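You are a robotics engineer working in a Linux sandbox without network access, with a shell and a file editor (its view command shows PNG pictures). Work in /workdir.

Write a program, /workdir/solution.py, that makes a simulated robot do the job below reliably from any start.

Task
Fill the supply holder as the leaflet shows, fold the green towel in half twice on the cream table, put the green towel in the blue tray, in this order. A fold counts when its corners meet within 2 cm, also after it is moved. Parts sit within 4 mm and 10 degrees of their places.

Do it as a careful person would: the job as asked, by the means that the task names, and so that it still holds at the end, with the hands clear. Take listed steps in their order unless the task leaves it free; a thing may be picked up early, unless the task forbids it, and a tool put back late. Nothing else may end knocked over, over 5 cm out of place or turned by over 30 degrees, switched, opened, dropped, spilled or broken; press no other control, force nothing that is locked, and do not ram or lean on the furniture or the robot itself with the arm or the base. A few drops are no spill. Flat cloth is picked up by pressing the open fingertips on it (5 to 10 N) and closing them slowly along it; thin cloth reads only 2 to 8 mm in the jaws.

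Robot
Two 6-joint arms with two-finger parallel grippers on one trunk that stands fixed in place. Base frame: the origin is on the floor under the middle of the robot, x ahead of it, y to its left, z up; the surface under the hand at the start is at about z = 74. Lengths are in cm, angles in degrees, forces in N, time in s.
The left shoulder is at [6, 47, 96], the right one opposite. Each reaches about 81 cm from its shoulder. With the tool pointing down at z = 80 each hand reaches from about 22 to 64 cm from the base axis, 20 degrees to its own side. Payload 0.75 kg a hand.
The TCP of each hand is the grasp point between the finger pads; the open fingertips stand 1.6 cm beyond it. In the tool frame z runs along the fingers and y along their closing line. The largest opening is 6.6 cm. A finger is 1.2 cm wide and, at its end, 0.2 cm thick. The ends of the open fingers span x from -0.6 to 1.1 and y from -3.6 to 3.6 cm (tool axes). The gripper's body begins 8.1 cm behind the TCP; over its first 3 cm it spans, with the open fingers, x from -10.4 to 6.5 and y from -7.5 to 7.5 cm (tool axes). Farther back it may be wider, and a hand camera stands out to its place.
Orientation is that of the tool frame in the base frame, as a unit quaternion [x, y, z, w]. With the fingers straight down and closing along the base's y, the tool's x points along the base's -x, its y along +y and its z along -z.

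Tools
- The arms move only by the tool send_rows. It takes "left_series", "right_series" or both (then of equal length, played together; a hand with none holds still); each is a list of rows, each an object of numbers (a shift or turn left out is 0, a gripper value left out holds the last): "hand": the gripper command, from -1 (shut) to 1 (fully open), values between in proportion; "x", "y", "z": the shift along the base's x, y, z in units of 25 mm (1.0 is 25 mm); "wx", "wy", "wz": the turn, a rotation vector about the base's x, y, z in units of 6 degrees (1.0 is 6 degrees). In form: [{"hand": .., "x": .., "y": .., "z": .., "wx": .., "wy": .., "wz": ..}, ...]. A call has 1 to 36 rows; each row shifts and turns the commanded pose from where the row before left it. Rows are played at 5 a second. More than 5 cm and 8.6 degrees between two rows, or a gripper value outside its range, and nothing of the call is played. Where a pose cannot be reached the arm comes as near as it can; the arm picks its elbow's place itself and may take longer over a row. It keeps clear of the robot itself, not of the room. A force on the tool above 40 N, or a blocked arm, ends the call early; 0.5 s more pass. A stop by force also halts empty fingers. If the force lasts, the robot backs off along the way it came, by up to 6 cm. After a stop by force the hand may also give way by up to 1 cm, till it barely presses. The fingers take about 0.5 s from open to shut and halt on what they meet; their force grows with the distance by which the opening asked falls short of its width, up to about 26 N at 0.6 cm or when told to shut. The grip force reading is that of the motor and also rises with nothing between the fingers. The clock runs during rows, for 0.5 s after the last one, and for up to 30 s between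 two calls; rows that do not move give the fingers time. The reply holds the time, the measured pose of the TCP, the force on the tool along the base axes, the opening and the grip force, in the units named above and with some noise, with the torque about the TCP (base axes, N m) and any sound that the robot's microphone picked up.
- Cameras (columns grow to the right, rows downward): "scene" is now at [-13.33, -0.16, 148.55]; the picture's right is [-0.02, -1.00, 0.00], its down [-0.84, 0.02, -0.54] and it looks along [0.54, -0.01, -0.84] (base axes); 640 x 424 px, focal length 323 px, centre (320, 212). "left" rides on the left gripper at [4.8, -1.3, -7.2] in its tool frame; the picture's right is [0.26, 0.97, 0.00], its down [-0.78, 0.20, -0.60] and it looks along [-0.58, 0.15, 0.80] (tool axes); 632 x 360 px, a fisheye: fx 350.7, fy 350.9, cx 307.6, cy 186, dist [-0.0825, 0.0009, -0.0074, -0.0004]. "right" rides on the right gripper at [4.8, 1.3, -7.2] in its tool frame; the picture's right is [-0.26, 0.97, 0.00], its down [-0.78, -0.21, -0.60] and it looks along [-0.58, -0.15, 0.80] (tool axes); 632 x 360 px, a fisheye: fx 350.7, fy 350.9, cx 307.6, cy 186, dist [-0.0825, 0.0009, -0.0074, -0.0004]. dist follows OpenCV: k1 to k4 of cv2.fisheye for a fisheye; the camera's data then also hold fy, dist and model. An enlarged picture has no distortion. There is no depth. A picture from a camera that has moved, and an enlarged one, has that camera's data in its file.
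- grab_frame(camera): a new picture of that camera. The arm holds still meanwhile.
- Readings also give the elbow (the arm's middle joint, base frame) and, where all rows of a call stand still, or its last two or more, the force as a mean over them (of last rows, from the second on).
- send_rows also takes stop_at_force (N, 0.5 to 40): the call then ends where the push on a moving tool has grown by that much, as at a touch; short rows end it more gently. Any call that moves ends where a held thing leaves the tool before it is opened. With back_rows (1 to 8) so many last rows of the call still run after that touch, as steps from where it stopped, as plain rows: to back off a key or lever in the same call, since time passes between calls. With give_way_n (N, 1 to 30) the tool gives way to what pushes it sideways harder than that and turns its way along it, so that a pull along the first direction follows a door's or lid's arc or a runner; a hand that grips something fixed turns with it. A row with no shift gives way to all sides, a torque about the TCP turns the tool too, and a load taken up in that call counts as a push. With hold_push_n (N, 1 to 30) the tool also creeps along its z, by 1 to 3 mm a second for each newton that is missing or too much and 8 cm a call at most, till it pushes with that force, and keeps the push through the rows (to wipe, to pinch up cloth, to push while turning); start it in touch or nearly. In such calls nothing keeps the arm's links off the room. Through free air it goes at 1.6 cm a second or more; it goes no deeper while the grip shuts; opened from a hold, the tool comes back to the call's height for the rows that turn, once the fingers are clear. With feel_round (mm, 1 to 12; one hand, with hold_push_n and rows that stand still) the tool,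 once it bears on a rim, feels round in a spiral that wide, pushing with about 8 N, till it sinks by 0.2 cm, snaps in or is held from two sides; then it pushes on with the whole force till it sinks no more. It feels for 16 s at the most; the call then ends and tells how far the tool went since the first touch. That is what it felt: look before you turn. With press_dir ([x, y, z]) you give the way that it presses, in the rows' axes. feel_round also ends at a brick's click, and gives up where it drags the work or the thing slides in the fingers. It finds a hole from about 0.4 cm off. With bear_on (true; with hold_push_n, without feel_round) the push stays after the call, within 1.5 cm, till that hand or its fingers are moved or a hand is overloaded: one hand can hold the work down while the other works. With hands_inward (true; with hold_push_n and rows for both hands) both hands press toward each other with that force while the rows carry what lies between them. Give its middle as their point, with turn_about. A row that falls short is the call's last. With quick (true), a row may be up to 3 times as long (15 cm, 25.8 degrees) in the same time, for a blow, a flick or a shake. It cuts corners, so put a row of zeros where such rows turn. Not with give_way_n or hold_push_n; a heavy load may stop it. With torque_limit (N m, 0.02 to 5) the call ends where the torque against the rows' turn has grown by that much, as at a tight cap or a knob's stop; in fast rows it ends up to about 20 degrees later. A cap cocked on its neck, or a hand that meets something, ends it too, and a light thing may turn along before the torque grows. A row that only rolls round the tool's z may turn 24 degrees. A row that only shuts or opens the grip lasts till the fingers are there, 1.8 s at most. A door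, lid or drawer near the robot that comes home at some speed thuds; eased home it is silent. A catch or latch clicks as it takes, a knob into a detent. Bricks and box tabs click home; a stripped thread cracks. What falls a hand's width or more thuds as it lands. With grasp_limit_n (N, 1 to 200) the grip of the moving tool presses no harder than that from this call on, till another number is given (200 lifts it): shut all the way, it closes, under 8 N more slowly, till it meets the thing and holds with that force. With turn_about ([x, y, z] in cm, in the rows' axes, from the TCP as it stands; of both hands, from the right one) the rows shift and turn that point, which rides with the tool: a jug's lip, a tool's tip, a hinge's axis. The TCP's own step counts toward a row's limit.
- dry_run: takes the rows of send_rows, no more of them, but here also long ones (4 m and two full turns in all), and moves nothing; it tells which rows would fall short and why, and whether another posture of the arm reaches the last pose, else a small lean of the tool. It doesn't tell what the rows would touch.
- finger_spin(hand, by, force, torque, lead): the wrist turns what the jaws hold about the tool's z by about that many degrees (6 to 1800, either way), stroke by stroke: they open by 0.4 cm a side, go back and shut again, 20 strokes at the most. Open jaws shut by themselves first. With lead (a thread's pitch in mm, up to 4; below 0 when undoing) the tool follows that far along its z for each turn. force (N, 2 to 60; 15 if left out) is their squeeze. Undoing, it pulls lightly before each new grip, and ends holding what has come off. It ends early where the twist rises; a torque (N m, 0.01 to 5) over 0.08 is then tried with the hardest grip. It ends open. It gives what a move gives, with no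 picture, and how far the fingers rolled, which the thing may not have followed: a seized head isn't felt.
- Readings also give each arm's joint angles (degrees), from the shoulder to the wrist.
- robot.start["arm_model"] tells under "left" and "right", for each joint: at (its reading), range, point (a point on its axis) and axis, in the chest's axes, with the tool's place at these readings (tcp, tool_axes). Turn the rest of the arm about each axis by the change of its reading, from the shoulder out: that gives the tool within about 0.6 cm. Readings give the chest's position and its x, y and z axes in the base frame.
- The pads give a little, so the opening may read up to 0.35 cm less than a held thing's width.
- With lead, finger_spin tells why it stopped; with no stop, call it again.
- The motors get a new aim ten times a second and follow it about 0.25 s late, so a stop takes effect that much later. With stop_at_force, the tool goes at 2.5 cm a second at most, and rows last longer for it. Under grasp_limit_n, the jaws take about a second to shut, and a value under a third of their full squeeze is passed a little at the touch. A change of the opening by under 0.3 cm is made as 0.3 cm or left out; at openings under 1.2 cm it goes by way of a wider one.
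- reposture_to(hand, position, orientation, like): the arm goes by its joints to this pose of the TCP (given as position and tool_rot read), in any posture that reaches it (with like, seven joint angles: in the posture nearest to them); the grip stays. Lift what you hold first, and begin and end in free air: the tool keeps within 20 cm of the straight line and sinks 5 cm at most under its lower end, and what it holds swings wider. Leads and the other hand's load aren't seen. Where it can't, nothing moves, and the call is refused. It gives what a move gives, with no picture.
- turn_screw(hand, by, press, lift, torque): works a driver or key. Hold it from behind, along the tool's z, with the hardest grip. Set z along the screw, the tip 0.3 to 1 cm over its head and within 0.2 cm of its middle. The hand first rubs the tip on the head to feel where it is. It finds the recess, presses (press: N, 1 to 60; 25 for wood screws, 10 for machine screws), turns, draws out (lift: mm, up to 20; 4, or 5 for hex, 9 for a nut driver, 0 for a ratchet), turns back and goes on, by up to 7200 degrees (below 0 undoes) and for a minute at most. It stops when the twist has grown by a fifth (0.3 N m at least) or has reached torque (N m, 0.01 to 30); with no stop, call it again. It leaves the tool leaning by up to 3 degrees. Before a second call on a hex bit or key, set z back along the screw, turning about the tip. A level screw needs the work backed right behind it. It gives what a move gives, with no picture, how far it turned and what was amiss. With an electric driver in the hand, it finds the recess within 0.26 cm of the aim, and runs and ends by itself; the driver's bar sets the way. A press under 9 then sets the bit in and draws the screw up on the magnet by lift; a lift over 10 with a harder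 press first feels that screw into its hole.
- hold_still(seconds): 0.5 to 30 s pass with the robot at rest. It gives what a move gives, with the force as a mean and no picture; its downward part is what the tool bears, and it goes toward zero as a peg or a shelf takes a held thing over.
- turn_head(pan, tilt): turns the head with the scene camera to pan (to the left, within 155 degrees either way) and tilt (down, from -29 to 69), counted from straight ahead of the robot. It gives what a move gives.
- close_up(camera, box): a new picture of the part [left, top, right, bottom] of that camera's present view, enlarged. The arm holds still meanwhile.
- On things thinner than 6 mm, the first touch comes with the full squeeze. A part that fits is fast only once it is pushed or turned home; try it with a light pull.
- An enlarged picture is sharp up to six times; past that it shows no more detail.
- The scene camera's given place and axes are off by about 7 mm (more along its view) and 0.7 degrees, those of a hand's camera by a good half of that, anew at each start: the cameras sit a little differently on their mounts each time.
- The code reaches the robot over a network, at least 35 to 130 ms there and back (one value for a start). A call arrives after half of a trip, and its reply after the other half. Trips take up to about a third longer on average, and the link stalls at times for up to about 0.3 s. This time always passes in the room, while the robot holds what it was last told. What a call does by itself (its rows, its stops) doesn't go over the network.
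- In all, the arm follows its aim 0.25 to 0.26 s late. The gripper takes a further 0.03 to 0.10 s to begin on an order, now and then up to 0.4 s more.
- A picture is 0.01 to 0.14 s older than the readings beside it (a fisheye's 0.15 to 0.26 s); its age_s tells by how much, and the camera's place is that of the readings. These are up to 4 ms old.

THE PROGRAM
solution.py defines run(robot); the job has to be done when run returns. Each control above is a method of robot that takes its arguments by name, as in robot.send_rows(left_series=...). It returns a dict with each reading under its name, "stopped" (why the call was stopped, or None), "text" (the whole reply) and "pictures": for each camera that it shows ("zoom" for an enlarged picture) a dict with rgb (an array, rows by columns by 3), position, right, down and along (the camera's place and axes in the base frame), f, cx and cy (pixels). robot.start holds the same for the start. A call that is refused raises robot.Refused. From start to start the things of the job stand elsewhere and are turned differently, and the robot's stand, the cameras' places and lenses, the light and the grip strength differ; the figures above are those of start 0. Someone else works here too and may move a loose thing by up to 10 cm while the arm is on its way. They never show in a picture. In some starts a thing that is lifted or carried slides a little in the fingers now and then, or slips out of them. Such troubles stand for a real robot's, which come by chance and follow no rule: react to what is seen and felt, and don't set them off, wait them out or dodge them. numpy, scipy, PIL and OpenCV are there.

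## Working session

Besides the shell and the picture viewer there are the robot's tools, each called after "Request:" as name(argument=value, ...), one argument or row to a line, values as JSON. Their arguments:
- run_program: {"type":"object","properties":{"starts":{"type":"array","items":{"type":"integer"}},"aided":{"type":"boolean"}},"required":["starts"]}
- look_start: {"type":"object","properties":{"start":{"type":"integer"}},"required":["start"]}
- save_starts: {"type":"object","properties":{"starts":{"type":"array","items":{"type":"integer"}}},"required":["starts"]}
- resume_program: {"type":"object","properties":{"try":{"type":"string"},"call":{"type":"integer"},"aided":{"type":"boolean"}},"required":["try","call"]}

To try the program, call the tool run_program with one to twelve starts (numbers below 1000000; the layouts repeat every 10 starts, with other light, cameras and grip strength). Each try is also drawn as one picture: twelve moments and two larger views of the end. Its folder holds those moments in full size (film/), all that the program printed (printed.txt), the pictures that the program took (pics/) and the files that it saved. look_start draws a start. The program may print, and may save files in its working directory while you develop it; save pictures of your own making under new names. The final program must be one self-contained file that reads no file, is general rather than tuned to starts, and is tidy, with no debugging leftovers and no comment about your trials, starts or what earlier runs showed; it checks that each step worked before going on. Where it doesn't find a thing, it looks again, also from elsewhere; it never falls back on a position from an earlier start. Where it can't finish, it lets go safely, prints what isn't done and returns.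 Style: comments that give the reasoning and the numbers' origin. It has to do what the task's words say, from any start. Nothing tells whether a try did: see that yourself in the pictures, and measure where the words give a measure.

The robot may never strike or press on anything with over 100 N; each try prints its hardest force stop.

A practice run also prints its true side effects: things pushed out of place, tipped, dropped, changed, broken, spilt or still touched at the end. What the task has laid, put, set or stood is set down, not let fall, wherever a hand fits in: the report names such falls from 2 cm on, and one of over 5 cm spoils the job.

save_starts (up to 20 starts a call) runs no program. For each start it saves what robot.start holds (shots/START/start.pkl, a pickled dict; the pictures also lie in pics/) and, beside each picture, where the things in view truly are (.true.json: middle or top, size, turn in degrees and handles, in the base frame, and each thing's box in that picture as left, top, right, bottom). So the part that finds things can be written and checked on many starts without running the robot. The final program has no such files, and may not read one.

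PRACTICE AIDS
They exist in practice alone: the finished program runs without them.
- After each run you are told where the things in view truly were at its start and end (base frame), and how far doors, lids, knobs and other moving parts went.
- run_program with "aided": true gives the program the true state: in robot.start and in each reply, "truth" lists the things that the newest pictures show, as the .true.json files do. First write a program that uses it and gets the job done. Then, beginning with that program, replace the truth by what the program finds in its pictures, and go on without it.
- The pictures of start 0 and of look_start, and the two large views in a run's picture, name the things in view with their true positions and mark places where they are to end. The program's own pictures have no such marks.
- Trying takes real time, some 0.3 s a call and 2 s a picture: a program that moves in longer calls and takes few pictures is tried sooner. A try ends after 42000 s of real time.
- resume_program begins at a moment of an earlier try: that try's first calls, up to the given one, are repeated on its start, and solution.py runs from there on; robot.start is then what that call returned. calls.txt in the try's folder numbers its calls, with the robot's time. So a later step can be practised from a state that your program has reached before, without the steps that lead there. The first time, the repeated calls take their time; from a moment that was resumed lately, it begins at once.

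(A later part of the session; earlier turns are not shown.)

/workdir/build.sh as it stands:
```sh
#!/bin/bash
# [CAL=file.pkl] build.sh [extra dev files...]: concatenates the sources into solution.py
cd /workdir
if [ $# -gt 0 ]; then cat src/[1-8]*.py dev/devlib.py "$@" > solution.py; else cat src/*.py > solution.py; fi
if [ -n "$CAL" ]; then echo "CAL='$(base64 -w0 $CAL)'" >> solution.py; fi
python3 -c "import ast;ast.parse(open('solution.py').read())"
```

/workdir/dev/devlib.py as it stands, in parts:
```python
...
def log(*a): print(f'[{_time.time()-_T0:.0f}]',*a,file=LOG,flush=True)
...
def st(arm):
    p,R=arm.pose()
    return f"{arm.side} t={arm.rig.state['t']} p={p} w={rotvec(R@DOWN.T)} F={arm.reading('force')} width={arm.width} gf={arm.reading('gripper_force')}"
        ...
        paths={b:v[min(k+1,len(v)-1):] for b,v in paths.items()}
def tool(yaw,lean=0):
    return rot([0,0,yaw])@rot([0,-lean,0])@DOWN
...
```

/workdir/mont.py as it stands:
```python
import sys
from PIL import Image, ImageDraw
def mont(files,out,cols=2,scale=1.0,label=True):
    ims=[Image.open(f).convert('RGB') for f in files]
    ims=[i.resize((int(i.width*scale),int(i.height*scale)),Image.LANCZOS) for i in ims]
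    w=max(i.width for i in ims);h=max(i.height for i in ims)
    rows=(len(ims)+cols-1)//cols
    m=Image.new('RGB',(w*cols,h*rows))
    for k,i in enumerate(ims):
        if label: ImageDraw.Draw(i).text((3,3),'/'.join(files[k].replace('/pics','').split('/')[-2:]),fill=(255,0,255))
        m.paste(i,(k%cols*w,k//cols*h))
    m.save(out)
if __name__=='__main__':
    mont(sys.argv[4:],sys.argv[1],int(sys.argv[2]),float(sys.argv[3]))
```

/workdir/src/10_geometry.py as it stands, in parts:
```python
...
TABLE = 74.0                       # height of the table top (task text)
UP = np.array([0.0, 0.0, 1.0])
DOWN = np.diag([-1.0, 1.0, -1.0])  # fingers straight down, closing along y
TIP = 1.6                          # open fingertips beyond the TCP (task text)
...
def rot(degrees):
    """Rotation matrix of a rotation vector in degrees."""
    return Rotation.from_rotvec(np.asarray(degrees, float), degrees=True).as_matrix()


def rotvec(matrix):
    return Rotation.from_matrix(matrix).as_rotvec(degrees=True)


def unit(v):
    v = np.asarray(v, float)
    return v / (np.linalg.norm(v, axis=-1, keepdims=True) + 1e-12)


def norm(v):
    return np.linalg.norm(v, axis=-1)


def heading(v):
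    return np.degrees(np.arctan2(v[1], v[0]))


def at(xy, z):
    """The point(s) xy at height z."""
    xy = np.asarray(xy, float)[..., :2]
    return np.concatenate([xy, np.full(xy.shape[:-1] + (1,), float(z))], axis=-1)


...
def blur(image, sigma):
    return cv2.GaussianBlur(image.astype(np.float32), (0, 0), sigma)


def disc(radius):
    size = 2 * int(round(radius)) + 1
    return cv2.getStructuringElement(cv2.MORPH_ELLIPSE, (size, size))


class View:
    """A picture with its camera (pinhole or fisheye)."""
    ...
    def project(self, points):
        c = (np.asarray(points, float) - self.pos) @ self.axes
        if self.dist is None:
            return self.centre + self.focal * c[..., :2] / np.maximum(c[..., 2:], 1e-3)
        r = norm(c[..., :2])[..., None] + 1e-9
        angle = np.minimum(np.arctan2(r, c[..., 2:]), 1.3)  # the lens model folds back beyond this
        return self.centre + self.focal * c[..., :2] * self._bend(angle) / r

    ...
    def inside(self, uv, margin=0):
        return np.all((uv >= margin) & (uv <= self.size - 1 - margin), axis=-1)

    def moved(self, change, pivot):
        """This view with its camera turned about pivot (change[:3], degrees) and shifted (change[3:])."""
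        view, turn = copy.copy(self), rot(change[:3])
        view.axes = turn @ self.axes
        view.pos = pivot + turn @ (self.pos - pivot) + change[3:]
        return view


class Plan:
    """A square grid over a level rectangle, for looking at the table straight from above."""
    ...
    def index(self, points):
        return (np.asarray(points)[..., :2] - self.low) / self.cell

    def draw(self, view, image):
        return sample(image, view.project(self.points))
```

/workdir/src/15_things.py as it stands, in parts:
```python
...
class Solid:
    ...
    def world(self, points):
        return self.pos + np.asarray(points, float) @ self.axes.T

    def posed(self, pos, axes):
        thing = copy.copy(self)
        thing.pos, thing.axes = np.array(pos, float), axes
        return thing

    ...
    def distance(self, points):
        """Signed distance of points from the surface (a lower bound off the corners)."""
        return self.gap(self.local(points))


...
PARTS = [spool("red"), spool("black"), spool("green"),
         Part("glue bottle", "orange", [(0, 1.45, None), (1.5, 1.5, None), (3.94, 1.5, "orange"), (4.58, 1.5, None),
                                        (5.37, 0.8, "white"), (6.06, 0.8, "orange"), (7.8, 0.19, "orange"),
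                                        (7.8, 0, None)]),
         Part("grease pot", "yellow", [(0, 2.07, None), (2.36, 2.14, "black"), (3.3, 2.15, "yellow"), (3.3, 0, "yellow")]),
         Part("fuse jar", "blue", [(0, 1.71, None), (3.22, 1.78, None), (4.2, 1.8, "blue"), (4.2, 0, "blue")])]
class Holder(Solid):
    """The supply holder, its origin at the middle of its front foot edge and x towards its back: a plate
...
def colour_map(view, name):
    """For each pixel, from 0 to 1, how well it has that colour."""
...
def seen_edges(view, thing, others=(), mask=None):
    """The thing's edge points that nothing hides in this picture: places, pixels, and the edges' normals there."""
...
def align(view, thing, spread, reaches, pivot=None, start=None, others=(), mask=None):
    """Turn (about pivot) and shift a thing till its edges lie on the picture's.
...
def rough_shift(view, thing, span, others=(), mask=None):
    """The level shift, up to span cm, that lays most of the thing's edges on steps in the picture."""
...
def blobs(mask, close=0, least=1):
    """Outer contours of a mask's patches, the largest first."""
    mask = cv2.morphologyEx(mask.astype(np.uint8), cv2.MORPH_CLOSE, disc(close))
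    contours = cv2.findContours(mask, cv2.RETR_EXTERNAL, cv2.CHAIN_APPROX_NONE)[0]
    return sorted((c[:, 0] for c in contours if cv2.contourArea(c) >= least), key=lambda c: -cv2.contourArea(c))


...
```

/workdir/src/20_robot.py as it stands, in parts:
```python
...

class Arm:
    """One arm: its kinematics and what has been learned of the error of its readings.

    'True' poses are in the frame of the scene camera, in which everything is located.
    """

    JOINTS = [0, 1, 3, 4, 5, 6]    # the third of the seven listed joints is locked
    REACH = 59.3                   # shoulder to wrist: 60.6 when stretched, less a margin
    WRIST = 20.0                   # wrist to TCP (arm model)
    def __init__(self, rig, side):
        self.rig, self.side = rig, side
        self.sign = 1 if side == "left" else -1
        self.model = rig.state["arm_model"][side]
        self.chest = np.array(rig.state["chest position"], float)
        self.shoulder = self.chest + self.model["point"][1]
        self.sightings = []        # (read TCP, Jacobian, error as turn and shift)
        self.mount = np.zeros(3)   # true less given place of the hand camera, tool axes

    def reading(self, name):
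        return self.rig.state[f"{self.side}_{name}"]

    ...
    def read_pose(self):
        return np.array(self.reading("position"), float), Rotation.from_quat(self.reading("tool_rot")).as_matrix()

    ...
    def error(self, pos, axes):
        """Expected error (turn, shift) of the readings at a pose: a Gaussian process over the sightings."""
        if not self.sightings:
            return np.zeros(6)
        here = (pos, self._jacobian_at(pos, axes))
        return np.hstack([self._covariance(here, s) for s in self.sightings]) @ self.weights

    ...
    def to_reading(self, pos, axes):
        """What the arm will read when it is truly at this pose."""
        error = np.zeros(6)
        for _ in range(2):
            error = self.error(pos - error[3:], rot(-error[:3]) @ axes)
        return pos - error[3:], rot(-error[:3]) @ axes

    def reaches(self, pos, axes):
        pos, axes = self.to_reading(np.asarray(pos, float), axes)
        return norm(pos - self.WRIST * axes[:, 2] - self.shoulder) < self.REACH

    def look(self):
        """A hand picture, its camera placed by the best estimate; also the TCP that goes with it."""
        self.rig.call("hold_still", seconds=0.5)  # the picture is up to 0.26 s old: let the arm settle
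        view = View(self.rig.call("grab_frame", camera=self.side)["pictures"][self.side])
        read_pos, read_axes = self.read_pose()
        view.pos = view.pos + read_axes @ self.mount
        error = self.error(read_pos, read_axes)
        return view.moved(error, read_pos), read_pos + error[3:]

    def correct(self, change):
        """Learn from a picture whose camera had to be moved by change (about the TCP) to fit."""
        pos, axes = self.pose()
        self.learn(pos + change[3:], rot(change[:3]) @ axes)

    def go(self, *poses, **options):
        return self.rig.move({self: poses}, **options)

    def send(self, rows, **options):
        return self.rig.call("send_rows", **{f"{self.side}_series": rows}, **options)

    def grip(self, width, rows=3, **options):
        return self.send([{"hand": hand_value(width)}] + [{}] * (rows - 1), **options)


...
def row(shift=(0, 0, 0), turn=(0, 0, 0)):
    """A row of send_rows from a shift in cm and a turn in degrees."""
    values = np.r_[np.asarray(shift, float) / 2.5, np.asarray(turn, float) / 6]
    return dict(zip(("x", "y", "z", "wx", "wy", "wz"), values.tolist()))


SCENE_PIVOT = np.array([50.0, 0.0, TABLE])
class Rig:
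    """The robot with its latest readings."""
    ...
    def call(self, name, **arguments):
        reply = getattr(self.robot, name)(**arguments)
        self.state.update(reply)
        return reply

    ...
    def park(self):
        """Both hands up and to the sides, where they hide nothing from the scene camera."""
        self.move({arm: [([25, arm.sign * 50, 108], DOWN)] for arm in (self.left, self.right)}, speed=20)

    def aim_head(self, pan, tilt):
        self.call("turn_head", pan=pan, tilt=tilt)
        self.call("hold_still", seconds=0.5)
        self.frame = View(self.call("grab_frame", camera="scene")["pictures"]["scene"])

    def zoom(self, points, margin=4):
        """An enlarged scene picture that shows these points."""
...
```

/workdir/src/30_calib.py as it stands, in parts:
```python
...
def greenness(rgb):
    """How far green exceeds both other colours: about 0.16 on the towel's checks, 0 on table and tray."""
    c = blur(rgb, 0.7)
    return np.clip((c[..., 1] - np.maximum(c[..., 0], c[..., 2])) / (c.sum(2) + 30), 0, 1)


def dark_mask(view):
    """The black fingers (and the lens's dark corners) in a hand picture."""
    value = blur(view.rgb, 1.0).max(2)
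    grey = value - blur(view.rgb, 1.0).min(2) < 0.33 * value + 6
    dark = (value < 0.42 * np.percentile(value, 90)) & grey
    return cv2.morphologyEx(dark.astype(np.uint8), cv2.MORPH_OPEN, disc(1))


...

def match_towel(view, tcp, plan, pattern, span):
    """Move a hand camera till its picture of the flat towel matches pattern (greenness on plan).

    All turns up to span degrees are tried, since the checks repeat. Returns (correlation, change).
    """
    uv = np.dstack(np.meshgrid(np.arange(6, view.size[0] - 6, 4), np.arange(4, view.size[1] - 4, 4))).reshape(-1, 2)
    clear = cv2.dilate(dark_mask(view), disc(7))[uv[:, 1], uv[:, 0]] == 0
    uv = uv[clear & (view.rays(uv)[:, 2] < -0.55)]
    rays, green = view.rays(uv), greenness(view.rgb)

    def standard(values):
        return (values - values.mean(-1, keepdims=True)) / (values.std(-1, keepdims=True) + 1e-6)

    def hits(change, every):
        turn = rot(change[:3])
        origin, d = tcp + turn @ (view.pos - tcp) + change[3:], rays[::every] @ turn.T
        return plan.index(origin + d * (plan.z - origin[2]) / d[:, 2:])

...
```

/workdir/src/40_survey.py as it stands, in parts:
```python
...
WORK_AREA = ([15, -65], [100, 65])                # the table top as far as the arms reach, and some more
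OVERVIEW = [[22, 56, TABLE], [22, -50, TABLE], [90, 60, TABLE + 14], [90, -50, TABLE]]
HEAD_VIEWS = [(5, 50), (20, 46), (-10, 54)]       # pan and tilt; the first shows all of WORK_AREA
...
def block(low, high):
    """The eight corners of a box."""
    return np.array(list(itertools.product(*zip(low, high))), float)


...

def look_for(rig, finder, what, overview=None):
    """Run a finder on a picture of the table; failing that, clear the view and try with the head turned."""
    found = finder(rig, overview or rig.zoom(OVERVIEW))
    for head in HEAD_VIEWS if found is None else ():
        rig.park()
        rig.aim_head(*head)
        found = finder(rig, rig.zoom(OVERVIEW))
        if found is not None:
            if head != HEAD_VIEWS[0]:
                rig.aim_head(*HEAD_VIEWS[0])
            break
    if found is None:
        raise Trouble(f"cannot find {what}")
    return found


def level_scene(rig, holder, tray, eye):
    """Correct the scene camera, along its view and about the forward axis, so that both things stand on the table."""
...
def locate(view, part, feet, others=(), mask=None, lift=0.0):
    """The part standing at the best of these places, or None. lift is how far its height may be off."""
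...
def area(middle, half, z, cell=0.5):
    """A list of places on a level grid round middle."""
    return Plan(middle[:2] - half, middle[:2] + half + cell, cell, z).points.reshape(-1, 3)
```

View /workdir/pics/a.png

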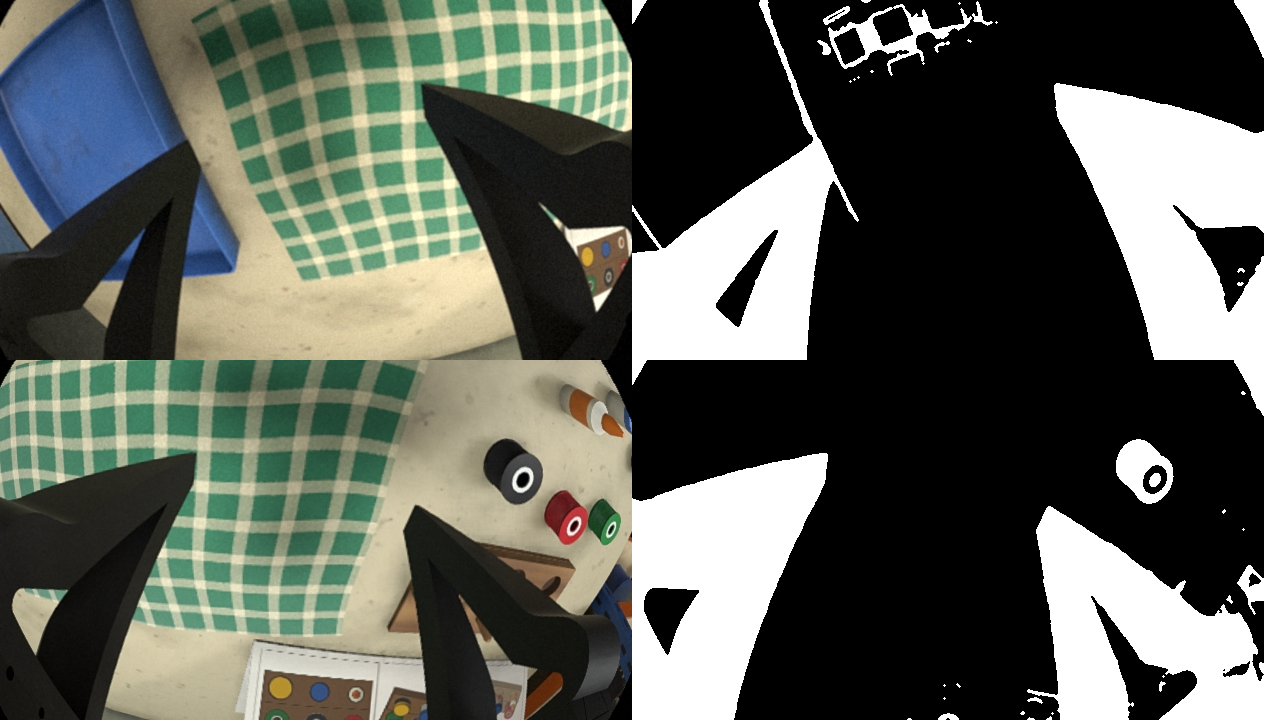

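```bash
cd /workdir; python3 - <<'E'
s=open('src/30_calib.py').read()
a=s.index("def dark_mask"); b=s.index("def match_towel")
s=s[:a]+'''def finger_mask(arm, view, margin=9):
    """The pixels of a hand picture that the fingers or the lens's dark corners may hide."""
    mask = np.zeros(view.rgb.shape[:2], np.uint8)
    for rings in finger_rings(arm.width):
        uv = view.project(view.tcp + rings @ view.tool.T)
        for near, far in zip(uv, uv[1:]):
            cv2.fillConvexPoly(mask, cv2.convexHull(np.vstack([near, far]).astype(np.int32)), 1)
    pixels = np.dstack(np.meshgrid(np.arange(view.size[0]), np.arange(view.size[1])))
    return cv2.dilate(mask | (norm(pixels - view.centre) > 312), disc(margin))


def find_mount(arm, view):
    """Correct the hand camera's place on its mount from where the two black fingertips show. False if they don't."""
    tips = view.tcp + np.array([[0.6, s * (arm.width / 2 + 0.06), TIP] for s in (-1, 1)]) @ view.tool.T
    value, seen = blur(view.rgb, 1.0).max(2), []
    for tip, side in zip(tips, (-1, 1)):
        expected = view.project(tip)
        inner = view.project(tip + view.tool @ [0.2, side * 0.6, -1.8]).astype(int)  # well inside that finger
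        level = np.median(value[inner[1] - 8:inner[1] + 9, inner[0] - 8:inner[0] + 9])
        dark = (value < 1.4 * level + 20).astype(np.uint8)
        labels = cv2.connectedComponents(dark & cv2.dilate(cv2.morphologyEx(dark, cv2.MORPH_OPEN, disc(4)), disc(4)))[1]
        pixels = np.argwhere(labels == labels[inner[1], inner[0]])[:, ::-1]
        pixels = pixels[norm(pixels - expected) < 45]
        if labels[inner[1], inner[0]] == 0 or len(pixels) < 100:
            return False
        outward = unit(view.project(tip + view.tool @ [0.1, -side * 0.04, 0]) - expected)
        seen.append(pixels[np.argsort(pixels @ outward)[-3:]].mean(0))
    fit = least_squares(lambda d: (view.project(tips - view.tool @ d) - seen).ravel(), np.zeros(3))
    if np.abs(fit.fun).max() > 3.5 or norm(fit.x) > 1.2:
        return False
    arm.mount = fit.x
    view.pos = view.pos + view.tool @ fit.x
    return True


'''+s[b:]
s=s.replace("def match_towel(view, tcp, plan, pattern, span):","def match_towel(view, mask, plan, pattern, span):")
s=s.replace('''    clear = cv2.dilate(dark_mask(view), disc(7))[uv[:, 1], uv[:, 0]] == 0
    uv = uv[clear & (view.rays(uv)[:, 2] < -0.55)]
    rays, green = view.rays(uv), greenness(view.rgb)
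''','''    uv = uv[(mask[uv[:, 1], uv[:, 0]] == 0) & (view.rays(uv)[:, 2] < -0.55)]
    rays, green, tcp = view.rays(uv), greenness(view.rgb), view.tcp
''')
s+='''

def sight_towel(arm, towel):
    """Learn the arm's error here from a hand picture of the flat towel. False if the towel doesn't match."""
    view = arm.look()
    if arm.mount is None:
        find_mount(arm, view)
    score, change = match_towel(view, finger_mask(arm, view), towel.plan, towel.pattern, 3 if arm.sightings else 9)
    if score > 0.8:
        arm.correct(change)
    log('sight',arm.side,score,change,arm.mount)
    return score > 0.8
'''
open('src/30_calib.py','w').write(s)

s=open('src/20_robot.py').read()
s=s.replace("self.mount = np.zeros(3)   # true less given place of the hand camera, tool axes","self.mount = None          # true less given place of the hand camera, tool axes")
a=s.index("    def look(self)"); b=s.index("    def correct(")
s=s[:a]+'''    def look(self):
        """A hand picture, its camera placed by the best estimate; view.tcp and view.tool are the pose with it."""
        self.rig.call("hold_still", seconds=0.5)  # the picture is up to 0.26 s old: let the arm settle
        view = View(self.rig.call("grab_frame", camera=self.side)["pictures"][self.side])
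        read_pos, read_axes = self.read_pose()
        if self.mount is not None:
            view.pos = view.pos + read_axes @ self.mount
        view = view.moved(self.error(read_pos, read_axes), read_pos)
        view.tcp, view.tool = self.pose()
        return view

'''+s[b:]
s=s.replace('''    def send(self''','''    def settle(self, pos, axes, tolerance, tries=7):
        """Creep onto a pose. Each joint sticks till its command is some millimetres ahead, so the miss is added
        to the command again and again, and more of it while nothing moves. Returns the miss that is left."""
        goal, goal_axes = self.to_reading(np.asarray(pos, float), axes)
        last, gain = None, 1.0
        for k in range(tries + 1):
            now, now_axes = self.read_pose()
            miss, turn = goal - now, rotvec(goal_axes @ now_axes.T)
            log('   settle',miss,turn)
            if norm(miss) < tolerance and norm(turn) < 12 * tolerance or k == tries:
                return norm(miss)
            gain = 1.0 if last is None or norm(miss - last) > 0.3 * norm(last) else min(2 * gain, 0.3 / norm(miss) + 1)
            last = miss
            if self.send([row(gain * miss / max(1, norm(miss) / 2), turn / max(1, norm(turn) / 5))])["stopped"]:
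                return norm(miss)

    def send(self''')
s=s.replace('''class Arm:''','''def finger_rings(opening):
    """Cross-sections of both fingers from tip to root, in tool axes, four corners each (measured in side views)."""
    sections = [(1.7, -0.5, 0.75, 0.0, 0.25), (0.85, -0.75, 0.95, 0.0, 0.5), (0.0, -1.0, 1.1, 0.0, 0.8),
                (-1.0, -1.35, 1.3, 0.05, 1.2), (-2.0, -1.7, 1.5, 0.1, 1.6), (-3.0, -2.15, 1.8, 0.15, 2.0),
                (-4.0, -2.6, 2.1, 0.2, 2.3), (-5.5, -3.1, 2.8, 0.3, 2.7)]   # z, x from, x to, inner and outer face
    return np.array([[[[x, side * (opening / 2 + y), z] for x in (x0, x1) for y in (inner, outer)]
                      for z, x0, x1, inner, outer in sections] for side in (-1, 1)])


def hand_points(opening):
    """Points on the outside of the hand, in tool axes: fingers, their rail, and the cameras on both sides."""
    rings = finger_rings(opening)
    boxes = [([-2, -7.6, -9.8], [2, 7.6, -7.3]), ([2, -2.3, -9.4], [6.4, 2.3, -7.0]), ([-12, -2.3, -13.8], [-7, 2.3, -9.4])]
    solid = [np.stack(np.meshgrid(*(np.linspace(a, b, int((b - a) / 1.5) + 2) for a, b in zip(*box))), -1) for box in boxes]
    return np.vstack([p.reshape(-1, 3) for p in [rings, (rings[:, :, 1] + rings[:, :, 3]) / 2] + solid])


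def tool(yaw=0.0, lean=0.0):
    """Tool axes: fingers down, the hand leaning back towards the robot by lean, all turned about the vertical by yaw."""
    return rot([0, 0, yaw]) @ rot([0, -lean, 0]) @ DOWN


class Arm:''')
s=s.replace('''    def settle(''','''    def can_go(self, *poses):
        """Whether the robot itself expects to get through these poses."""
        read = [self.read_pose()] + [self.to_reading(np.asarray(p, float), r) for p, r in poses]
        rows = [row(b[0] - a[0], rotvec(b[1] @ a[1].T)) for a, b in zip(read, read[1:])]
        reply = self.rig.robot.dry_run(**{f"{self.side}_series": rows})
        log('dry',reply)
        return not reply.get(f"{self.side} hand would fall short")

    def settle(''')
open('src/20_robot.py','w').write(s)
s=open('src/40_survey.py').read()
s=s.replace('''def look_for(''','''class Towel:
    """The towel as a scene picture shows it: its green pattern seen from above, and its outline."""

    def __init__(self, view, rough):
        self.view, self.plan = view, Plan(rough.min(0) - 12, rough.max(0) + 12, 0.1, TABLE + 0.1)
        self.pattern = self.plan.draw(view, greenness(view.rgb))
        self.outline = self.plan.place(blobs(self.pattern > 0.03, close=10)[0])
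        self.middle = (self.outline.min(0) + self.outline.max(0)) / 2


def find_towel(rig, overview):
    plan = Plan(*WORK_AREA, 0.3, TABLE)
    for contour in blobs(plan.draw(overview, colour_map(overview, "green")) > 0.4, close=4, least=100 / 0.09)[:1]:
        rough = plan.place(contour)
        return Towel(rig.zoom(block(rough.min(0) - [3, 3, 0], rough.max(0) + [3, 3, 2])), rough)
    return None


def look_for(''')
open('src/40_survey.py','w').write(s)
E
cat > src/50_fill.py <<'E'

# ---------------------------------------------------------------- filling the holder

PAD = np.array([0.12, 0.0, 0.7])   # the middle of the finger pads, tool axes
PARTS_AREA = ([20, 8, TABLE], [85, 62, TABLE + 8])


class Filler:
    """Puts the parts into the holder with the left hand."""

    def __init__(self, rig, holder, leaflet, seats):
        self.rig, self.arm, self.holder, self.leaflet, self.seats = rig, rig.left, holder, leaflet, seats
        self.parts = {}   # by name, where last seen

    def seat(self, part):
        """Where the part's foot belongs."""
        return self.holder.world([*self.seats[part.name][:2], Holder.FLOOR])

    def others(self, part):
        return [p for name, p in self.parts.items() if name != part.name]

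    def survey(self):
        view = self.rig.zoom(self.holder.pos + block([-26, -16, 0], [16, 24, 6]))
        feet = area(self.holder.pos, 28, TABLE)
        feet = feet[view.inside(view.project(feet))]
        for part in PARTS:
            found = locate(view, part, feet)
            log(part.name,found and found.pos)
            if found:
                self.parts[part.name] = found

    def grip_height(self, part):
        """Of the pads over the part's foot: the fingertips have to stay above the rail when it is in a pocket."""
        return 1.9 if part.name.endswith("spool") else 2.7

    def grasp_pose(self, part, foot, axes):
        return foot + UP * self.grip_height(part) - axes @ PAD, axes

    def clearance(self, pose, opening, obstacles):
        points = pose[0] + hand_points(opening) @ pose[1].T
        return min(thing.distance(points).min() for thing in obstacles)

    def plans(self, part):
        """Tool axes for picking the part up and for setting it down, the roomiest pairs first.

        Both have the same lean, so that the part stays upright; a lean also gives reach.
        """
        obstacles, found = self.others(part) + [self.holder, self.leaflet], []
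        front = heading(self.holder.axes[:, 0])
        for lean in (10, 15, 20, 25, 0):
            choices = []
            for foot, opening, rise, yaws in ((part.pos, self.opening(part), 5, range(-100, 101, 10)),
                                              (self.seat(part), 2 * part.radius + 0.9, 5, range(-40, 41, 10))):
                poses = {yaw: self.grasp_pose(part, foot, tool(front + yaw, lean)) for yaw in yaws}
                choices.append([(min(self.clearance(pose, opening, obstacles), 1.0) - 0.004 * abs(yaw), pose[1])
                                for yaw, pose in poses.items() if self.arm.reaches(pose[0] + UP * rise, pose[1])])
            found += [(min(a, b) + 0.3 * (a + b) - 0.01 * abs(lean - 10), pick, place)
                      for (a, pick), (b, place) in itertools.product(*choices)]
        found.sort(key=lambda plan: -plan[0])
        log('plans',[(round(s,2),rotvec(a@DOWN.T).round(),rotvec(b@DOWN.T).round()) for s,a,b in found[:2]])
        return [plan[1:] for plan in found]

    @staticmethod
    def opening(part):
        return min(2 * part.radius + 2.0, 6.5)

    def sight_holder(self, view, others, span):
        """Learn the arm's error here from the holder's edges in a hand picture; returns the corrected picture."""
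        mask = finger_mask(self.arm, view)
        start = rough_shift(view, self.holder, span, others, mask)
        spread = np.array([1.5, 1.5, 1.5, 0.5, 0.5, 0.4]) * span
        change, share = align(view, self.holder, spread, (12, 8, 5, 3, 2, 2), view.tcp, start, others, mask)
        log(' holder',change,round(share,2),len(seen_edges(view,self.holder,others,mask)[0]))
        keep(view,[self.holder.moved(change,view.tcp)],others,mask)
        if share < 0.45:
            return None
        self.arm.correct(-change)
        view = view.moved(-change, view.tcp)
        view.tcp, view.tool = self.arm.pose()
        return view

    def pick(self, part):
        arm = self.arm
        pick, place = self.plans(part)[0]
        pos, _ = self.grasp_pose(part, part.pos, pick)
        above = at(pos, TABLE + part.height + 3.0)
        self.travel(above, pick, opening=self.opening(part))
        view = arm.look()
        mask = finger_mask(arm, view)
        seen = locate(view, part, area(part.pos, 3, TABLE, 0.4), self.others(part), mask, lift=0.4)
        log(' seen',seen and seen.pos-part.pos)
        keep(view,[seen or part],[],mask)
        pos, _ = self.grasp_pose(part, seen.pos, pick)
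        arm.go((at(pos, above[2] - 1), pick), (pos + 0.5 * UP, pick), speed=10)
        arm.settle(pos, pick, 0.15, 3)
        arm.grip(0, rows=5, grasp_limit_n=GRIP)
        log(' grip',st(arm),arm.pose()[0]-pos)
        tcp, axes = arm.pose()
        return seen.posed(axes.T @ (seen.pos - tcp) * [1, 0, 1], axes.T), place

    def travel(self, pos, axes, clear=11.0, **options):
        """Up, across and down, with the TCP at least clear above the table on the way."""
        now, now_axes = self.arm.pose()
        height = max(TABLE + clear, min(now[2], pos[2]))
        stopped = self.arm.go((at(now, max(height, now[2])), now_axes), (at(pos, max(height, pos[2])), axes), (pos, axes),
                              speed=18, **options)
        log(' travel',self.arm.pose()[0]-pos,stopped)

    def sight_held(self, view, held):
        """The held part's pose in tool axes, from a hand picture."""
        part = held.posed(view.tcp + view.tool @ held.pos, view.tool @ held.axes)
        mask = finger_mask(self.arm, view, 5)
        pivot = part.world([0, 0, self.grip_height(part)])
        change, share = align(view, part, [3, 3, 0, 0.3, 0.3, 0.3], (20, 14, 9, 6, 4, 3, 2), pivot, mask=mask)
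        part = part.moved(change, pivot)
        log(' held',change,round(share,2),part.axes[:,2])
        keep(view,[part],[],mask)
        return part.posed(view.tool.T @ (part.pos - view.tcp), view.tool.T @ part.axes), part

    def place(self, held, axes):
        arm, seat = self.arm, self.seat(held)
        on_peg = held.name.endswith("spool")
        rim = (Holder.PEG_TOP if on_peg else Holder.RAIL_TOP) - Holder.FLOOR

        def pose(height):
            return seat + UP * height - axes @ held.pos, axes

        self.travel(*pose(rim + 1.3), clear=9.0 + self.grip_height(held))
        for k in range(2):
            view = arm.look()
            held, part = self.sight_held(view, held)
            self.sight_holder(view, self.others(held) + [part], 0.6)
            tcp, now = arm.pose()
            log(' miss',tcp+now@held.pos-seat-UP*rim)
            axes = rot(np.cross((now @ held.axes)[:, 2], UP) * 57.3) @ now
            arm.settle(*pose(rim + (0.5 if k == 0 else 0.25)), 0.05)
        for height in np.arange(rim - 0.3, -0.3, -0.6).tolist() + [-0.3]:
            stopped = arm.go(pose(height), speed=2.5, stop_at_force=6)
            tcp, now = arm.pose()
            log(' down',round(height,2),tcp+now@held.pos-seat,arm.reading('force'),stopped)
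            if stopped: break
        arm.grip(2 * held.radius + 0.9, rows=3)
        tcp, now = arm.pose()
        arm.go((tcp + UP * (held.height + 1.5), now), speed=10)
        self.parts[held.name] = held.posed(seat, np.eye(3))
E
cat >> dev/devlib.py <<'E'
_K=[0]
def keep(view,things,others=(),mask=None):
    im=view.rgb.copy()
    if mask is not None: im[mask>0]=im[mask>0]//2+np.uint8([40,0,0])
    for t in things:
        for a in seen_edges(view,t,others,mask)[1]: cv2.circle(im,(int(a[0]*16),int(a[1]*16)),11,(0,255,255),-1,cv2.LINE_AA,4)
    _K[0]+=1; cv2.imwrite(f'k{_K[0]:03d}.jpg',im[:,:,::-1])
def tpart(rig,name):
    t=next((t for t in rig.state.get('truth',[]) if all(w in t['name'] for w in name.split())),None)
    return t and (t['centre'],t['tilt'])
E
sed -i 's/^def tool(yaw,lean=0):/def tool_(yaw,lean=0):/' dev/devlib.py
cat > dev/exp18.py <<'E'
GRIP=15
def run(robot):
    rig=Rig(robot); rig.park(); rig.aim_head(*HEAD_VIEWS[0]); o=rig.zoom(OVERVIEW)
    holder,tray=level_scene(rig,look_for(rig,find_holder,'holder',o),look_for(rig,find_tray,'tray',o),o.pos)
    o=o.moved(rig.scene_error,SCENE_PIVOT)
    seats,leaflet=look_for(rig,find_leaflet,'leaflet',o); edge=look_for(rig,find_table_edge,'edge',o); towel=look_for(rig,find_towel,'towel',o)
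    log(rig.scene_error,holder.pos,tray.pos,leaflet.pos,leaflet.half,edge,towel.middle)
    F=Filler(rig,holder,leaflet,seats); F.survey(); A=rig.left
    A.go((at(towel.middle+[-10,12,0],90),DOWN),speed=20); sight_towel(A,towel)
    p=holder.world([0,0,12]); A.go((p,tool(0,10))); log(A.can_go((p+[40,0,0],DOWN)),A.can_go((p+[1,0,0],DOWN)))
    F.sight_holder(A.look(),list(F.parts.values()),1.4)
    for part in PARTS:
        log('==',part.name)
        held,axes=F.pick(F.parts[part.name]); F.place(held,axes)
    rig.park(); rig.zoom(holder.pos+block([-2,-12,0],[14,12,8]))
    for part in PARTS: log(part.name,tpart(rig,part.name))
E
./build.sh dev/exp18.py
```

```text
(no output)
```

Request:
run_program(
  starts=[101],
  aided=true,
)

```text
start 101: the program ran to its end; ended at 201 s after 194 calls; force stops 0; side effects: none; picture: runs/026_start101/film.png
truly, at the start (base frame, cm): green wire spool middle [42.2, 47.9, 75.5], turned -106.0 degrees; red wire spool middle [43.5, 39.5, 75.5], turned 169.0 degrees; black wire spool middle [41.1, 29.8, 75.5], turned 156.0 degrees; glue bottle middle [32.7, 34.9, 77.9], turned -107.0 degrees; blue fuse jar middle [29.2, 43.0, 76.1], turned 176.0 degrees; yellow grease pot middle [32.2, 53.2, 75.6], turned 138.0 degrees; green towel middle [50.4, 0.6, 74.1], its own corners [[35.0, 20.6, 74.1], [37.2, -19.4, 74.1], [64.9, -19.0, 74.1], [62.7, 21.1, 74.1]], 100% lying open; cream table top [60.0, 1.5, 74.0], turned -90.0 degrees; towel tray top [45.0, -33.0, 74.4], turned -90.0 degrees; leaflet middle [76.0, 32.2, 87.3], turned -95.0 degrees; blue tray middle [45.0, -33.0, 75.7], turned -90.0 degrees
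truly, at the end (base frame, cm): green wire spool middle [58.2, 28.9, 76.3], turned -98.0 degrees; red wire spool middle [64.1, 43.6, 75.5], turned 74.0 degrees; black wire spool middle [58.2, 36.1, 76.3], turned 161.0 degrees; glue bottle middle [43.6, 43.8, 75.5], turned -77.0 degrees; blue fuse jar middle [51.2, 35.6, 77.3], turned 154.0 degrees; yellow grease pot middle [52.0, 28.6, 76.4], turned 144.0 degrees; green towel middle [50.4, 0.6, 74.1], its own corners [[35.0, 20.6, 74.1], [37.2, -19.4, 74.1], [64.9, -19.0, 74.1], [62.7, 21.1, 74.1]], 100% lying open; cream table top [60.0, 1.5, 74.0], turned -90.0 degrees; towel tray top [45.0, -33.0, 74.4], turned -90.0 degrees; blue tray middle [45.0, -33.0, 75.7], turned -90.0 degrees
```

```bash
cd /workdir; R=$(ls -d runs/* | tail -1); sed 's/np.float64//g;s/array//g' $R/log.txt | cut -c1-330 | head -90; tail -5 $R/printed.txt
```

```text
[19] [-0.82  0.    0.   -0.02  0.    0.03] [49.65 37.34 74.  ] [ 45.98 -32.41  74.  ] [67.94 35.11 74.  ] 21.802958057423744 25.75 [50.7   1.35 74.1 ]
[20] red spool [44.07 40.76 74.  ]
[20] black spool [41.68 31.01 74.  ]
[21] green spool [42.77 49.22 74.  ]
[21] glue bottle [33.2  36.09 74.  ]
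[21] grease pot [32.58 54.44 74.  ]
[21] fuse jar [29.59 44.16 74.  ]
[38] sight left 0.95344365 [ 1.61 -0.51 -4.11  0.45  1.14  0.2 ] [-0.15  0.24  0.08]
[51] dry {'stopped': None, 'text': 'left hand would fall short: row 1 (row 1: the arm is stretched; short by 22.7 cm and 5.0 degrees; no clear posture reaches the last pose from here)', 'left hand would fall short': 'row 1 (row 1: the arm is stretched; short by 22.7 cm and 5.0 degrees; no clear posture reaches the last pose from
[51] dry {'stopped': None, 'text': 'every row is in reach', 'every row is in reach': '', 'truth': [{'name': 'green wire spool', 'centre': [42.2, 47.9, 75.5], 'size': [4.4, 4.4, 3.0], 'yaw': -106.0, 'tilt': 0, 'foot_top_z': [74.0, 77.0]}, {'name': 'red wire spool', 'centre': [43.5, 39.5, 75.5], 'size': [4.4, 4.4, 3.0], 'yaw': 169
[51] False True
[55]  holder [-0.06  0.02  0.11 -0.45 -0.26  0.2 ] 0.69 479
[55] == red spool
[56] plans [((1.35), ([  0., -10.,   0.]), ([  0., -10.,   0.])), ((1.34), ([ -1., -10., -10.]), ([  0., -10.,   0.]))]
[61]  travel [ 0.13 -0.12  1.13] None
[65]  seen [ 0.13 -0.06 -0.09]
[69]    settle [ 0.12 -0.26 -0.45] [-0.19 -0.2   0.14]
[72]    settle [ 0.22 -0.24  0.12] [-0.38 -0.44 -0.1 ]
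[74]    settle [ 0.08 -0.01  0.15] [-0.28  0.02 -0.21]
[77]    settle [0.15 0.23 0.17] [ 0.5  -0.17  0.21]
[85]  grip left t=27.6 p=[44.23 40.47 76.39] w=[ -0.4  -10.28   0.29] F=[-0.3, 0.8, 1.0] width=4.26 gf=12.4 [ 0.03 -0.22 -0.13]
[97]  travel [-0.21 -0.44 -0.42] None
[104]  held [-0.79 -2.84 -0.    0.14  0.01 -0.54] 0.72 [-0.03  0.01  1.  ]
[104]  holder [-0.06 -0.11  0.1  -0.18 -0.16  0.02] 0.91 101
[104]  miss [ 0.16 -0.33  0.35]
[104]    settle [-0.06  0.28  0.15] [ 0.39  1.76 -0.08]
[108]    settle [-0.    0.1   0.03] [-0.03  0.26  0.14]
[111]    settle [-0.05 -0.1   0.01] [ 0.14 -0.32 -0.3 ]
[114]    settle [-0.26 -0.18 -0.03] [ 0.    0.14 -0.2 ]
[117]    settle [-0.04 -0.16  0.29] [ 0.    0.02 -0.2 ]
[119]    settle [ 0.06 -0.2   0.34] [-0.11 -0.09 -0.2 ]
[121]    settle [0.31 0.   0.38] [-0.1  -0.78  0.03]
[125]    settle [0.24 0.04 0.27] [ 0.02 -0.89  0.04]
[130]  held [-0.02 -0.03  0.   -0.02  0.    0.03] 0.73 [ 0.01 -0.    1.  ]
[131]  holder [-0.07 -0.09  0.05 -0.06 -0.02  0.02] 0.96 98
[131]  miss [-0.24 -0.06  0.34]
[131]    settle [ 0.2   0.07 -0.09] [-0.11 -0.66  0.03]
[135]    settle [-0.14  0.09 -0.16] [-0.04  0.26  0.25]
[138]    settle [-0.23  0.11 -0.18] [0.06 0.6  0.25]
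[141]    settle [0.   0.16 0.01] [0.31 0.04 0.16]
[144]    settle [ 0.05  0.08 -0.  ] [-0.02 -0.09  0.03]
[147]    settle [ 0.09  0.07 -0.  ] [-0.01 -0.09 -0.09]
[150]    settle [ 0.02 -0.03 -0.01] [-0.26  0.02  0.12]
[153]  down 3.12 [0.07 0.07 3.71] [-1.7, 0.2, 0.0] None
[158]  down 2.52 [0.63 0.02 3.58] [-2.1, 0.1, 2.4] stopped in row 3 (left hand): the force on the tool changed by as much as was asked; the commanded pose now lies on the row's line, as far along as the tool got
[166] == black spool
[166] plans [((1.35), ([  0., -10.,   0.]), ([  0., -10.,   0.])), ((1.34), ([ -1., -10., -10.]), ([  0., -10.,   0.]))]
[174]  travel [0.86 0.17 2.23] None
[178]  seen [ 0.11 -0.04 -0.01]
[182]    settle [ 0.04  0.   -0.48] [ 0.17  0.16 -0.07]
[184]    settle [ 0.33 -0.13  0.16] [-0.14 -0.66 -0.08]
[186]    settle [ 0.17 -0.19  0.16] [-0.38 -0.09 -0.23]
[188]    settle [-0.   -0.01  0.04] [-0.04 -0.08 -0.2 ]
[194]  grip left t=58.3 p=[41.93 30.89 76.62] w=[ -0.05 -10.28   0.07] F=[-1.1, 1.2, 1.8] width=4.31 gf=12.3 [ 0.14 -0.09  0.02]
[205]  travel [-0.38 -0.38 -0.4 ] None
[210]  held [-0.12 -0.45  0.    0.05 -0.02  0.03] 0.68 [0.01 0.01 1.  ]
[210]  holder [ 0.16 -0.15  0.09 -0.08  0.    0.04] 0.93 143
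[210]  miss [-0.27 -0.42  0.76]
[210]    settle [ 0.24  0.41 -0.26] [ 0.37 -0.69  0.03]
[214]    settle [-0.07  0.27 -0.18] [ 0.1  -0.    0.23]
[217]    settle [-0.31  0.05 -0.21] [ 0.1   0.56 -0.01]
[219]    settle [-0.09 -0.08  0.  ] [-0.11  0.21 -0.03]
[222]    settle [-0.03 -0.03  0.06] [ 0.12  0.11 -0.  ]
[224]    settle [ 0.01 -0.01  0.08] [ 0.13 -0.12 -0.  ]
[226]    settle [ 0.06 -0.06  0.11] [ 0.01 -0.13 -0.01]
[229]    settle [ 0.18 -0.09  0.1 ] [-0.09 -0.6  -0.01]
[234]  held [ 0.08 -0.14 -0.   -0.03  0.04 -0.  ] 0.74 [ 0.01 -0.    1.  ]
[235]  holder [ 0.09 -0.09  0.07 -0.04  0.02  0.03] 0.87 140
[235]  miss [-0.22  0.14  0.38]
[235]    settle [ 0.2  -0.13 -0.12] [-0.17 -0.46  0.01]
[238]    settle [-0.   -0.11 -0.15] [-0.06  0.24 -0.22]
[242]    settle [ 0.14 -0.21  0.11] [-0.39 -0.23 -0.24]
[244]    settle [ 0.03 -0.01 -0.01] [ 0.06 -0.21 -0.09]
[246]  down 3.12 [ 0.26 -0.09  3.48] [-2.9, 0.9, 1.8] None
[250]  down 2.52 [ 0.34 -0.01  2.62] [1.5, -0.1, 1.0] None
[253]  down 1.92 [0.27 0.04 2.35] [0.7, 0.3, 2.8] None
[257]  down 1.32 [0.27 0.04 2.32] [-0.2, -0.3, 0.5] stopped in row 3 (left hand): the force on the tool changed by as much as was asked; the commanded pose now lies on the row's line, as far along as the tool got
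[266] == green spool
[267] plans [((1.35), ([  0., -10.,   0.]), ([  0., -10.,   0.])), ((1.34), ([ -1., -10., -10.]), ([  0., -10.,   0.]))]
[274]  travel [ 0.82 -0.5   2.36] None
[279]  seen [ 0.16 -0.07 -0.08]
[281]    settle [-0.01  0.   -0.57] [-0.16  0.3   0.59]
[283]    settle [ 0.26 -0.04  0.18] [-0.17 -0.52 -0.09]
[285]    settle [ 0.29 -0.07  0.2 ] [-0.16 -0.63 -0.21]
[286]    settle [0.05 0.08 0.08] [ 0.29 -0.38 -0.17]
[293]  grip left t=88.3 p=[43.1  49.09 76.55] w=[-0.25 -9.84  0.41] F=[-2.0, -1.0, -0.4] width=4.22 gf=12.8 [ 0.17 -0.06  0.02]
[305]  travel [ 0.12  0.56 -0.59] None
[311]  held [-0.11  0.18  0.   -0.01  0.01  0.05] 0.72 [ 0.   -0.01  1.  ]
[311]  holder [-0.04 -0.04  0.06 -0.07  0.03  0.07] 0.88 101
[311]  miss [0.18 0.56 0.73]
```

```bash
cd /workdir; R=runs/026_start101; sed 's/np.float64//g;s/array//g' $R/log.txt | cut -c1-130 | tail -n +91 | grep -v settle; python3 mont.py pics/a.png 4 0.65 $R/k00[1-6].jpg $R/k01[7-9].jpg $R/k02[3-4].jpg $R/k02[8-9].jpg $R/k031.jpg $(ls $R/pics/*zoom.png | tail -1)
```

```text
[329]  held [-0.68 -1.13  0.    0.08  0.08  0.13] 0.3 [-0.01  0.01  1.  ]
[329]  holder [-0.19 -0.01  0.   -0.03  0.04  0.04] 0.85 119
[329]  miss [-0.28 -0.03  0.3 ]
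[345]  down 3.12 [-0.04  0.01  3.35] [4.3, -1.9, -0.6] None
[347]  down 2.52 [ 0.15 -0.07  3.07] [0.8, 0.4, 1.9] None
[351]  down 1.92 [ 0.16 -0.06  2.87] [1.9, -0.5, 0.3] stopped in row 3 (left hand): the force on the tool changed by as much as wa
[357] == glue bottle
[358] plans [((0.89), ([0., 0., 0.]), ([0., 0., 0.])), ((0.88), ([  0.,   0., -10.]), ([0., 0., 0.]))]
[366]  travel [0.82 0.09 2.25] None
[371]  seen [ 0.13 -0.04 -0.02]
[384]  grip left t=119.4 p=[33.32 36.03 77.18] w=[-0.06 -0.08  0.45] F=[1.4, 1.1, 5.3] width=2.87 gf=16.1 [-0.14 -0.03 -0.2 ]
[393]  travel [-0.12 -0.26 -0.08] None
[397]  held [-0.22  0.35  0.   -0.1   0.02 -0.16] 0.61 [0.01 0.   1.  ]
[397]  holder [ 0.11 -0.08  0.03 -0.06 -0.06 -0.03] 0.67 186
[397]  miss [-0.25 -0.19  1.01]
[420]  held [0.16 0.09 0.   0.02 0.03 0.05] 0.63 [-0. -0.  1.]
[420]  holder [ 0.11 -0.13  0.03 -0.02 -0.03  0.04] 0.8 169
[420]  miss [0.37 0.12 0.77]
[443]  down 0.87 [ 0.17 -0.05  1.29] [-6.2, 0.5, 5.2] None
[446]  down 0.27 [ 0.24 -0.03  1.27] [-2.0, 0.3, 0.0] stopped in row 3 (left hand): the force on the tool changed by as much as wa
[452] == grease pot
[453] plans [((0.89), ([0., 0., 0.]), ([0., 0., 0.])), ((0.88), ([  0.,   0., -10.]), ([0., 0., 0.]))]
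[459]  travel [ 0.64 -0.2   1.98] None
[463]  seen [ 0.18 -0.06 -0.19]
[479]  grip left t=150.2 p=[32.89 54.42 77.07] w=[ 0.22 -0.    0.05] F=[0.2, -0.4, 4.7] width=4.2 gf=12.2 [ 0.    0.04 -0.14]
[493]  travel [-0.17  0.34 -0.2 ] None
[498]  held [-0.37 -0.26  0.   -0.02  0.01 -0.03] 0.72 [0.   0.01 1.  ]
[498]  holder [-0.01 -0.02 -0.25 -0.09 -0.01  0.04] 0.52 249
[498]  miss [-0.16  0.33  0.98]
[531]  held [-0.31  0.03 -0.    0.    0.01  0.01] 0.66 [-0.01  0.01  1.  ]
[531]  holder [ 0.04 -0.01 -0.01 -0.04 -0.02  0.04] 0.56 252
[531]  miss [ 0.11 -0.17  0.58]
[556]  down 0.87 [-0.07  0.06  0.93] [-5.1, 1.9, 0.8] None
[561]  down 0.27 [ 0.18 -0.16  0.5 ] [-1.7, 1.4, 2.2] None
[567]  down -0.3 [ 0.17 -0.15  0.03] [-0.2, 0.7, 3.9] stopped in row 2 (left hand): the force on the tool changed by as much as wa
[575] == fuse jar
[576] plans [((0.89), ([0., 0., 0.]), ([0., 0., 0.])), ((0.88), ([  0.,   0., -10.]), ([0., 0., 0.]))]
[584]  travel [ 0.91 -0.61  2.31] None
[589]  seen [ 0.28 -0.01 -0.19]
[610]  grip left t=181.5 p=[29.84 44.28 77.05] w=[0.12 0.14 0.36] F=[-0.2, -0.3, 5.2] width=3.38 gf=12.9 [-0.15  0.13 -0.17]
[621]  travel [-0.03  0.29 -0.24] None
[627]  held [ 0.15 -0.   -0.    0.07  0.03  0.  ] 0.78 [ 0.01 -0.01  1.  ]
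[627]  holder [ 0.01 -0.15  0.51 -0.01  0.03 -0.02] 0.42 154
[627]  miss [-0.06  0.28  0.91]
[641]  held [ 0.29  0.11 -0.   -0.05 -0.02  0.03] 0.77 [ 0.   -0.01  1.  ]
[641]  holder [ 0.2   0.82  0.13  0.23 -0.04 -0.05] 0.89 157
[641]  miss [-0.17  0.01  0.51]
[667]  down 0.87 [ 0.21 -0.03  1.18] [2.4, -0.3, 3.7] None
[671]  down 0.27 [ 0.33 -0.06  1.15] [0.1, 0.1, 3.2] stopped in row 2 (left hand): the force on the tool changed by as much as was
[687] red spool ([64.1, 43.6, 75.5], 180)
[687] black spool ([58.2, 36.1, 76.3], 0)
[687] green spool ([58.2, 28.9, 76.3], 0)
[687] glue bottle ([43.6, 43.8, 75.5], 90)
[687] grease pot ([52.0, 28.6, 76.4], 0)
[687] fuse jar ([51.2, 35.6, 77.3], 59)
```

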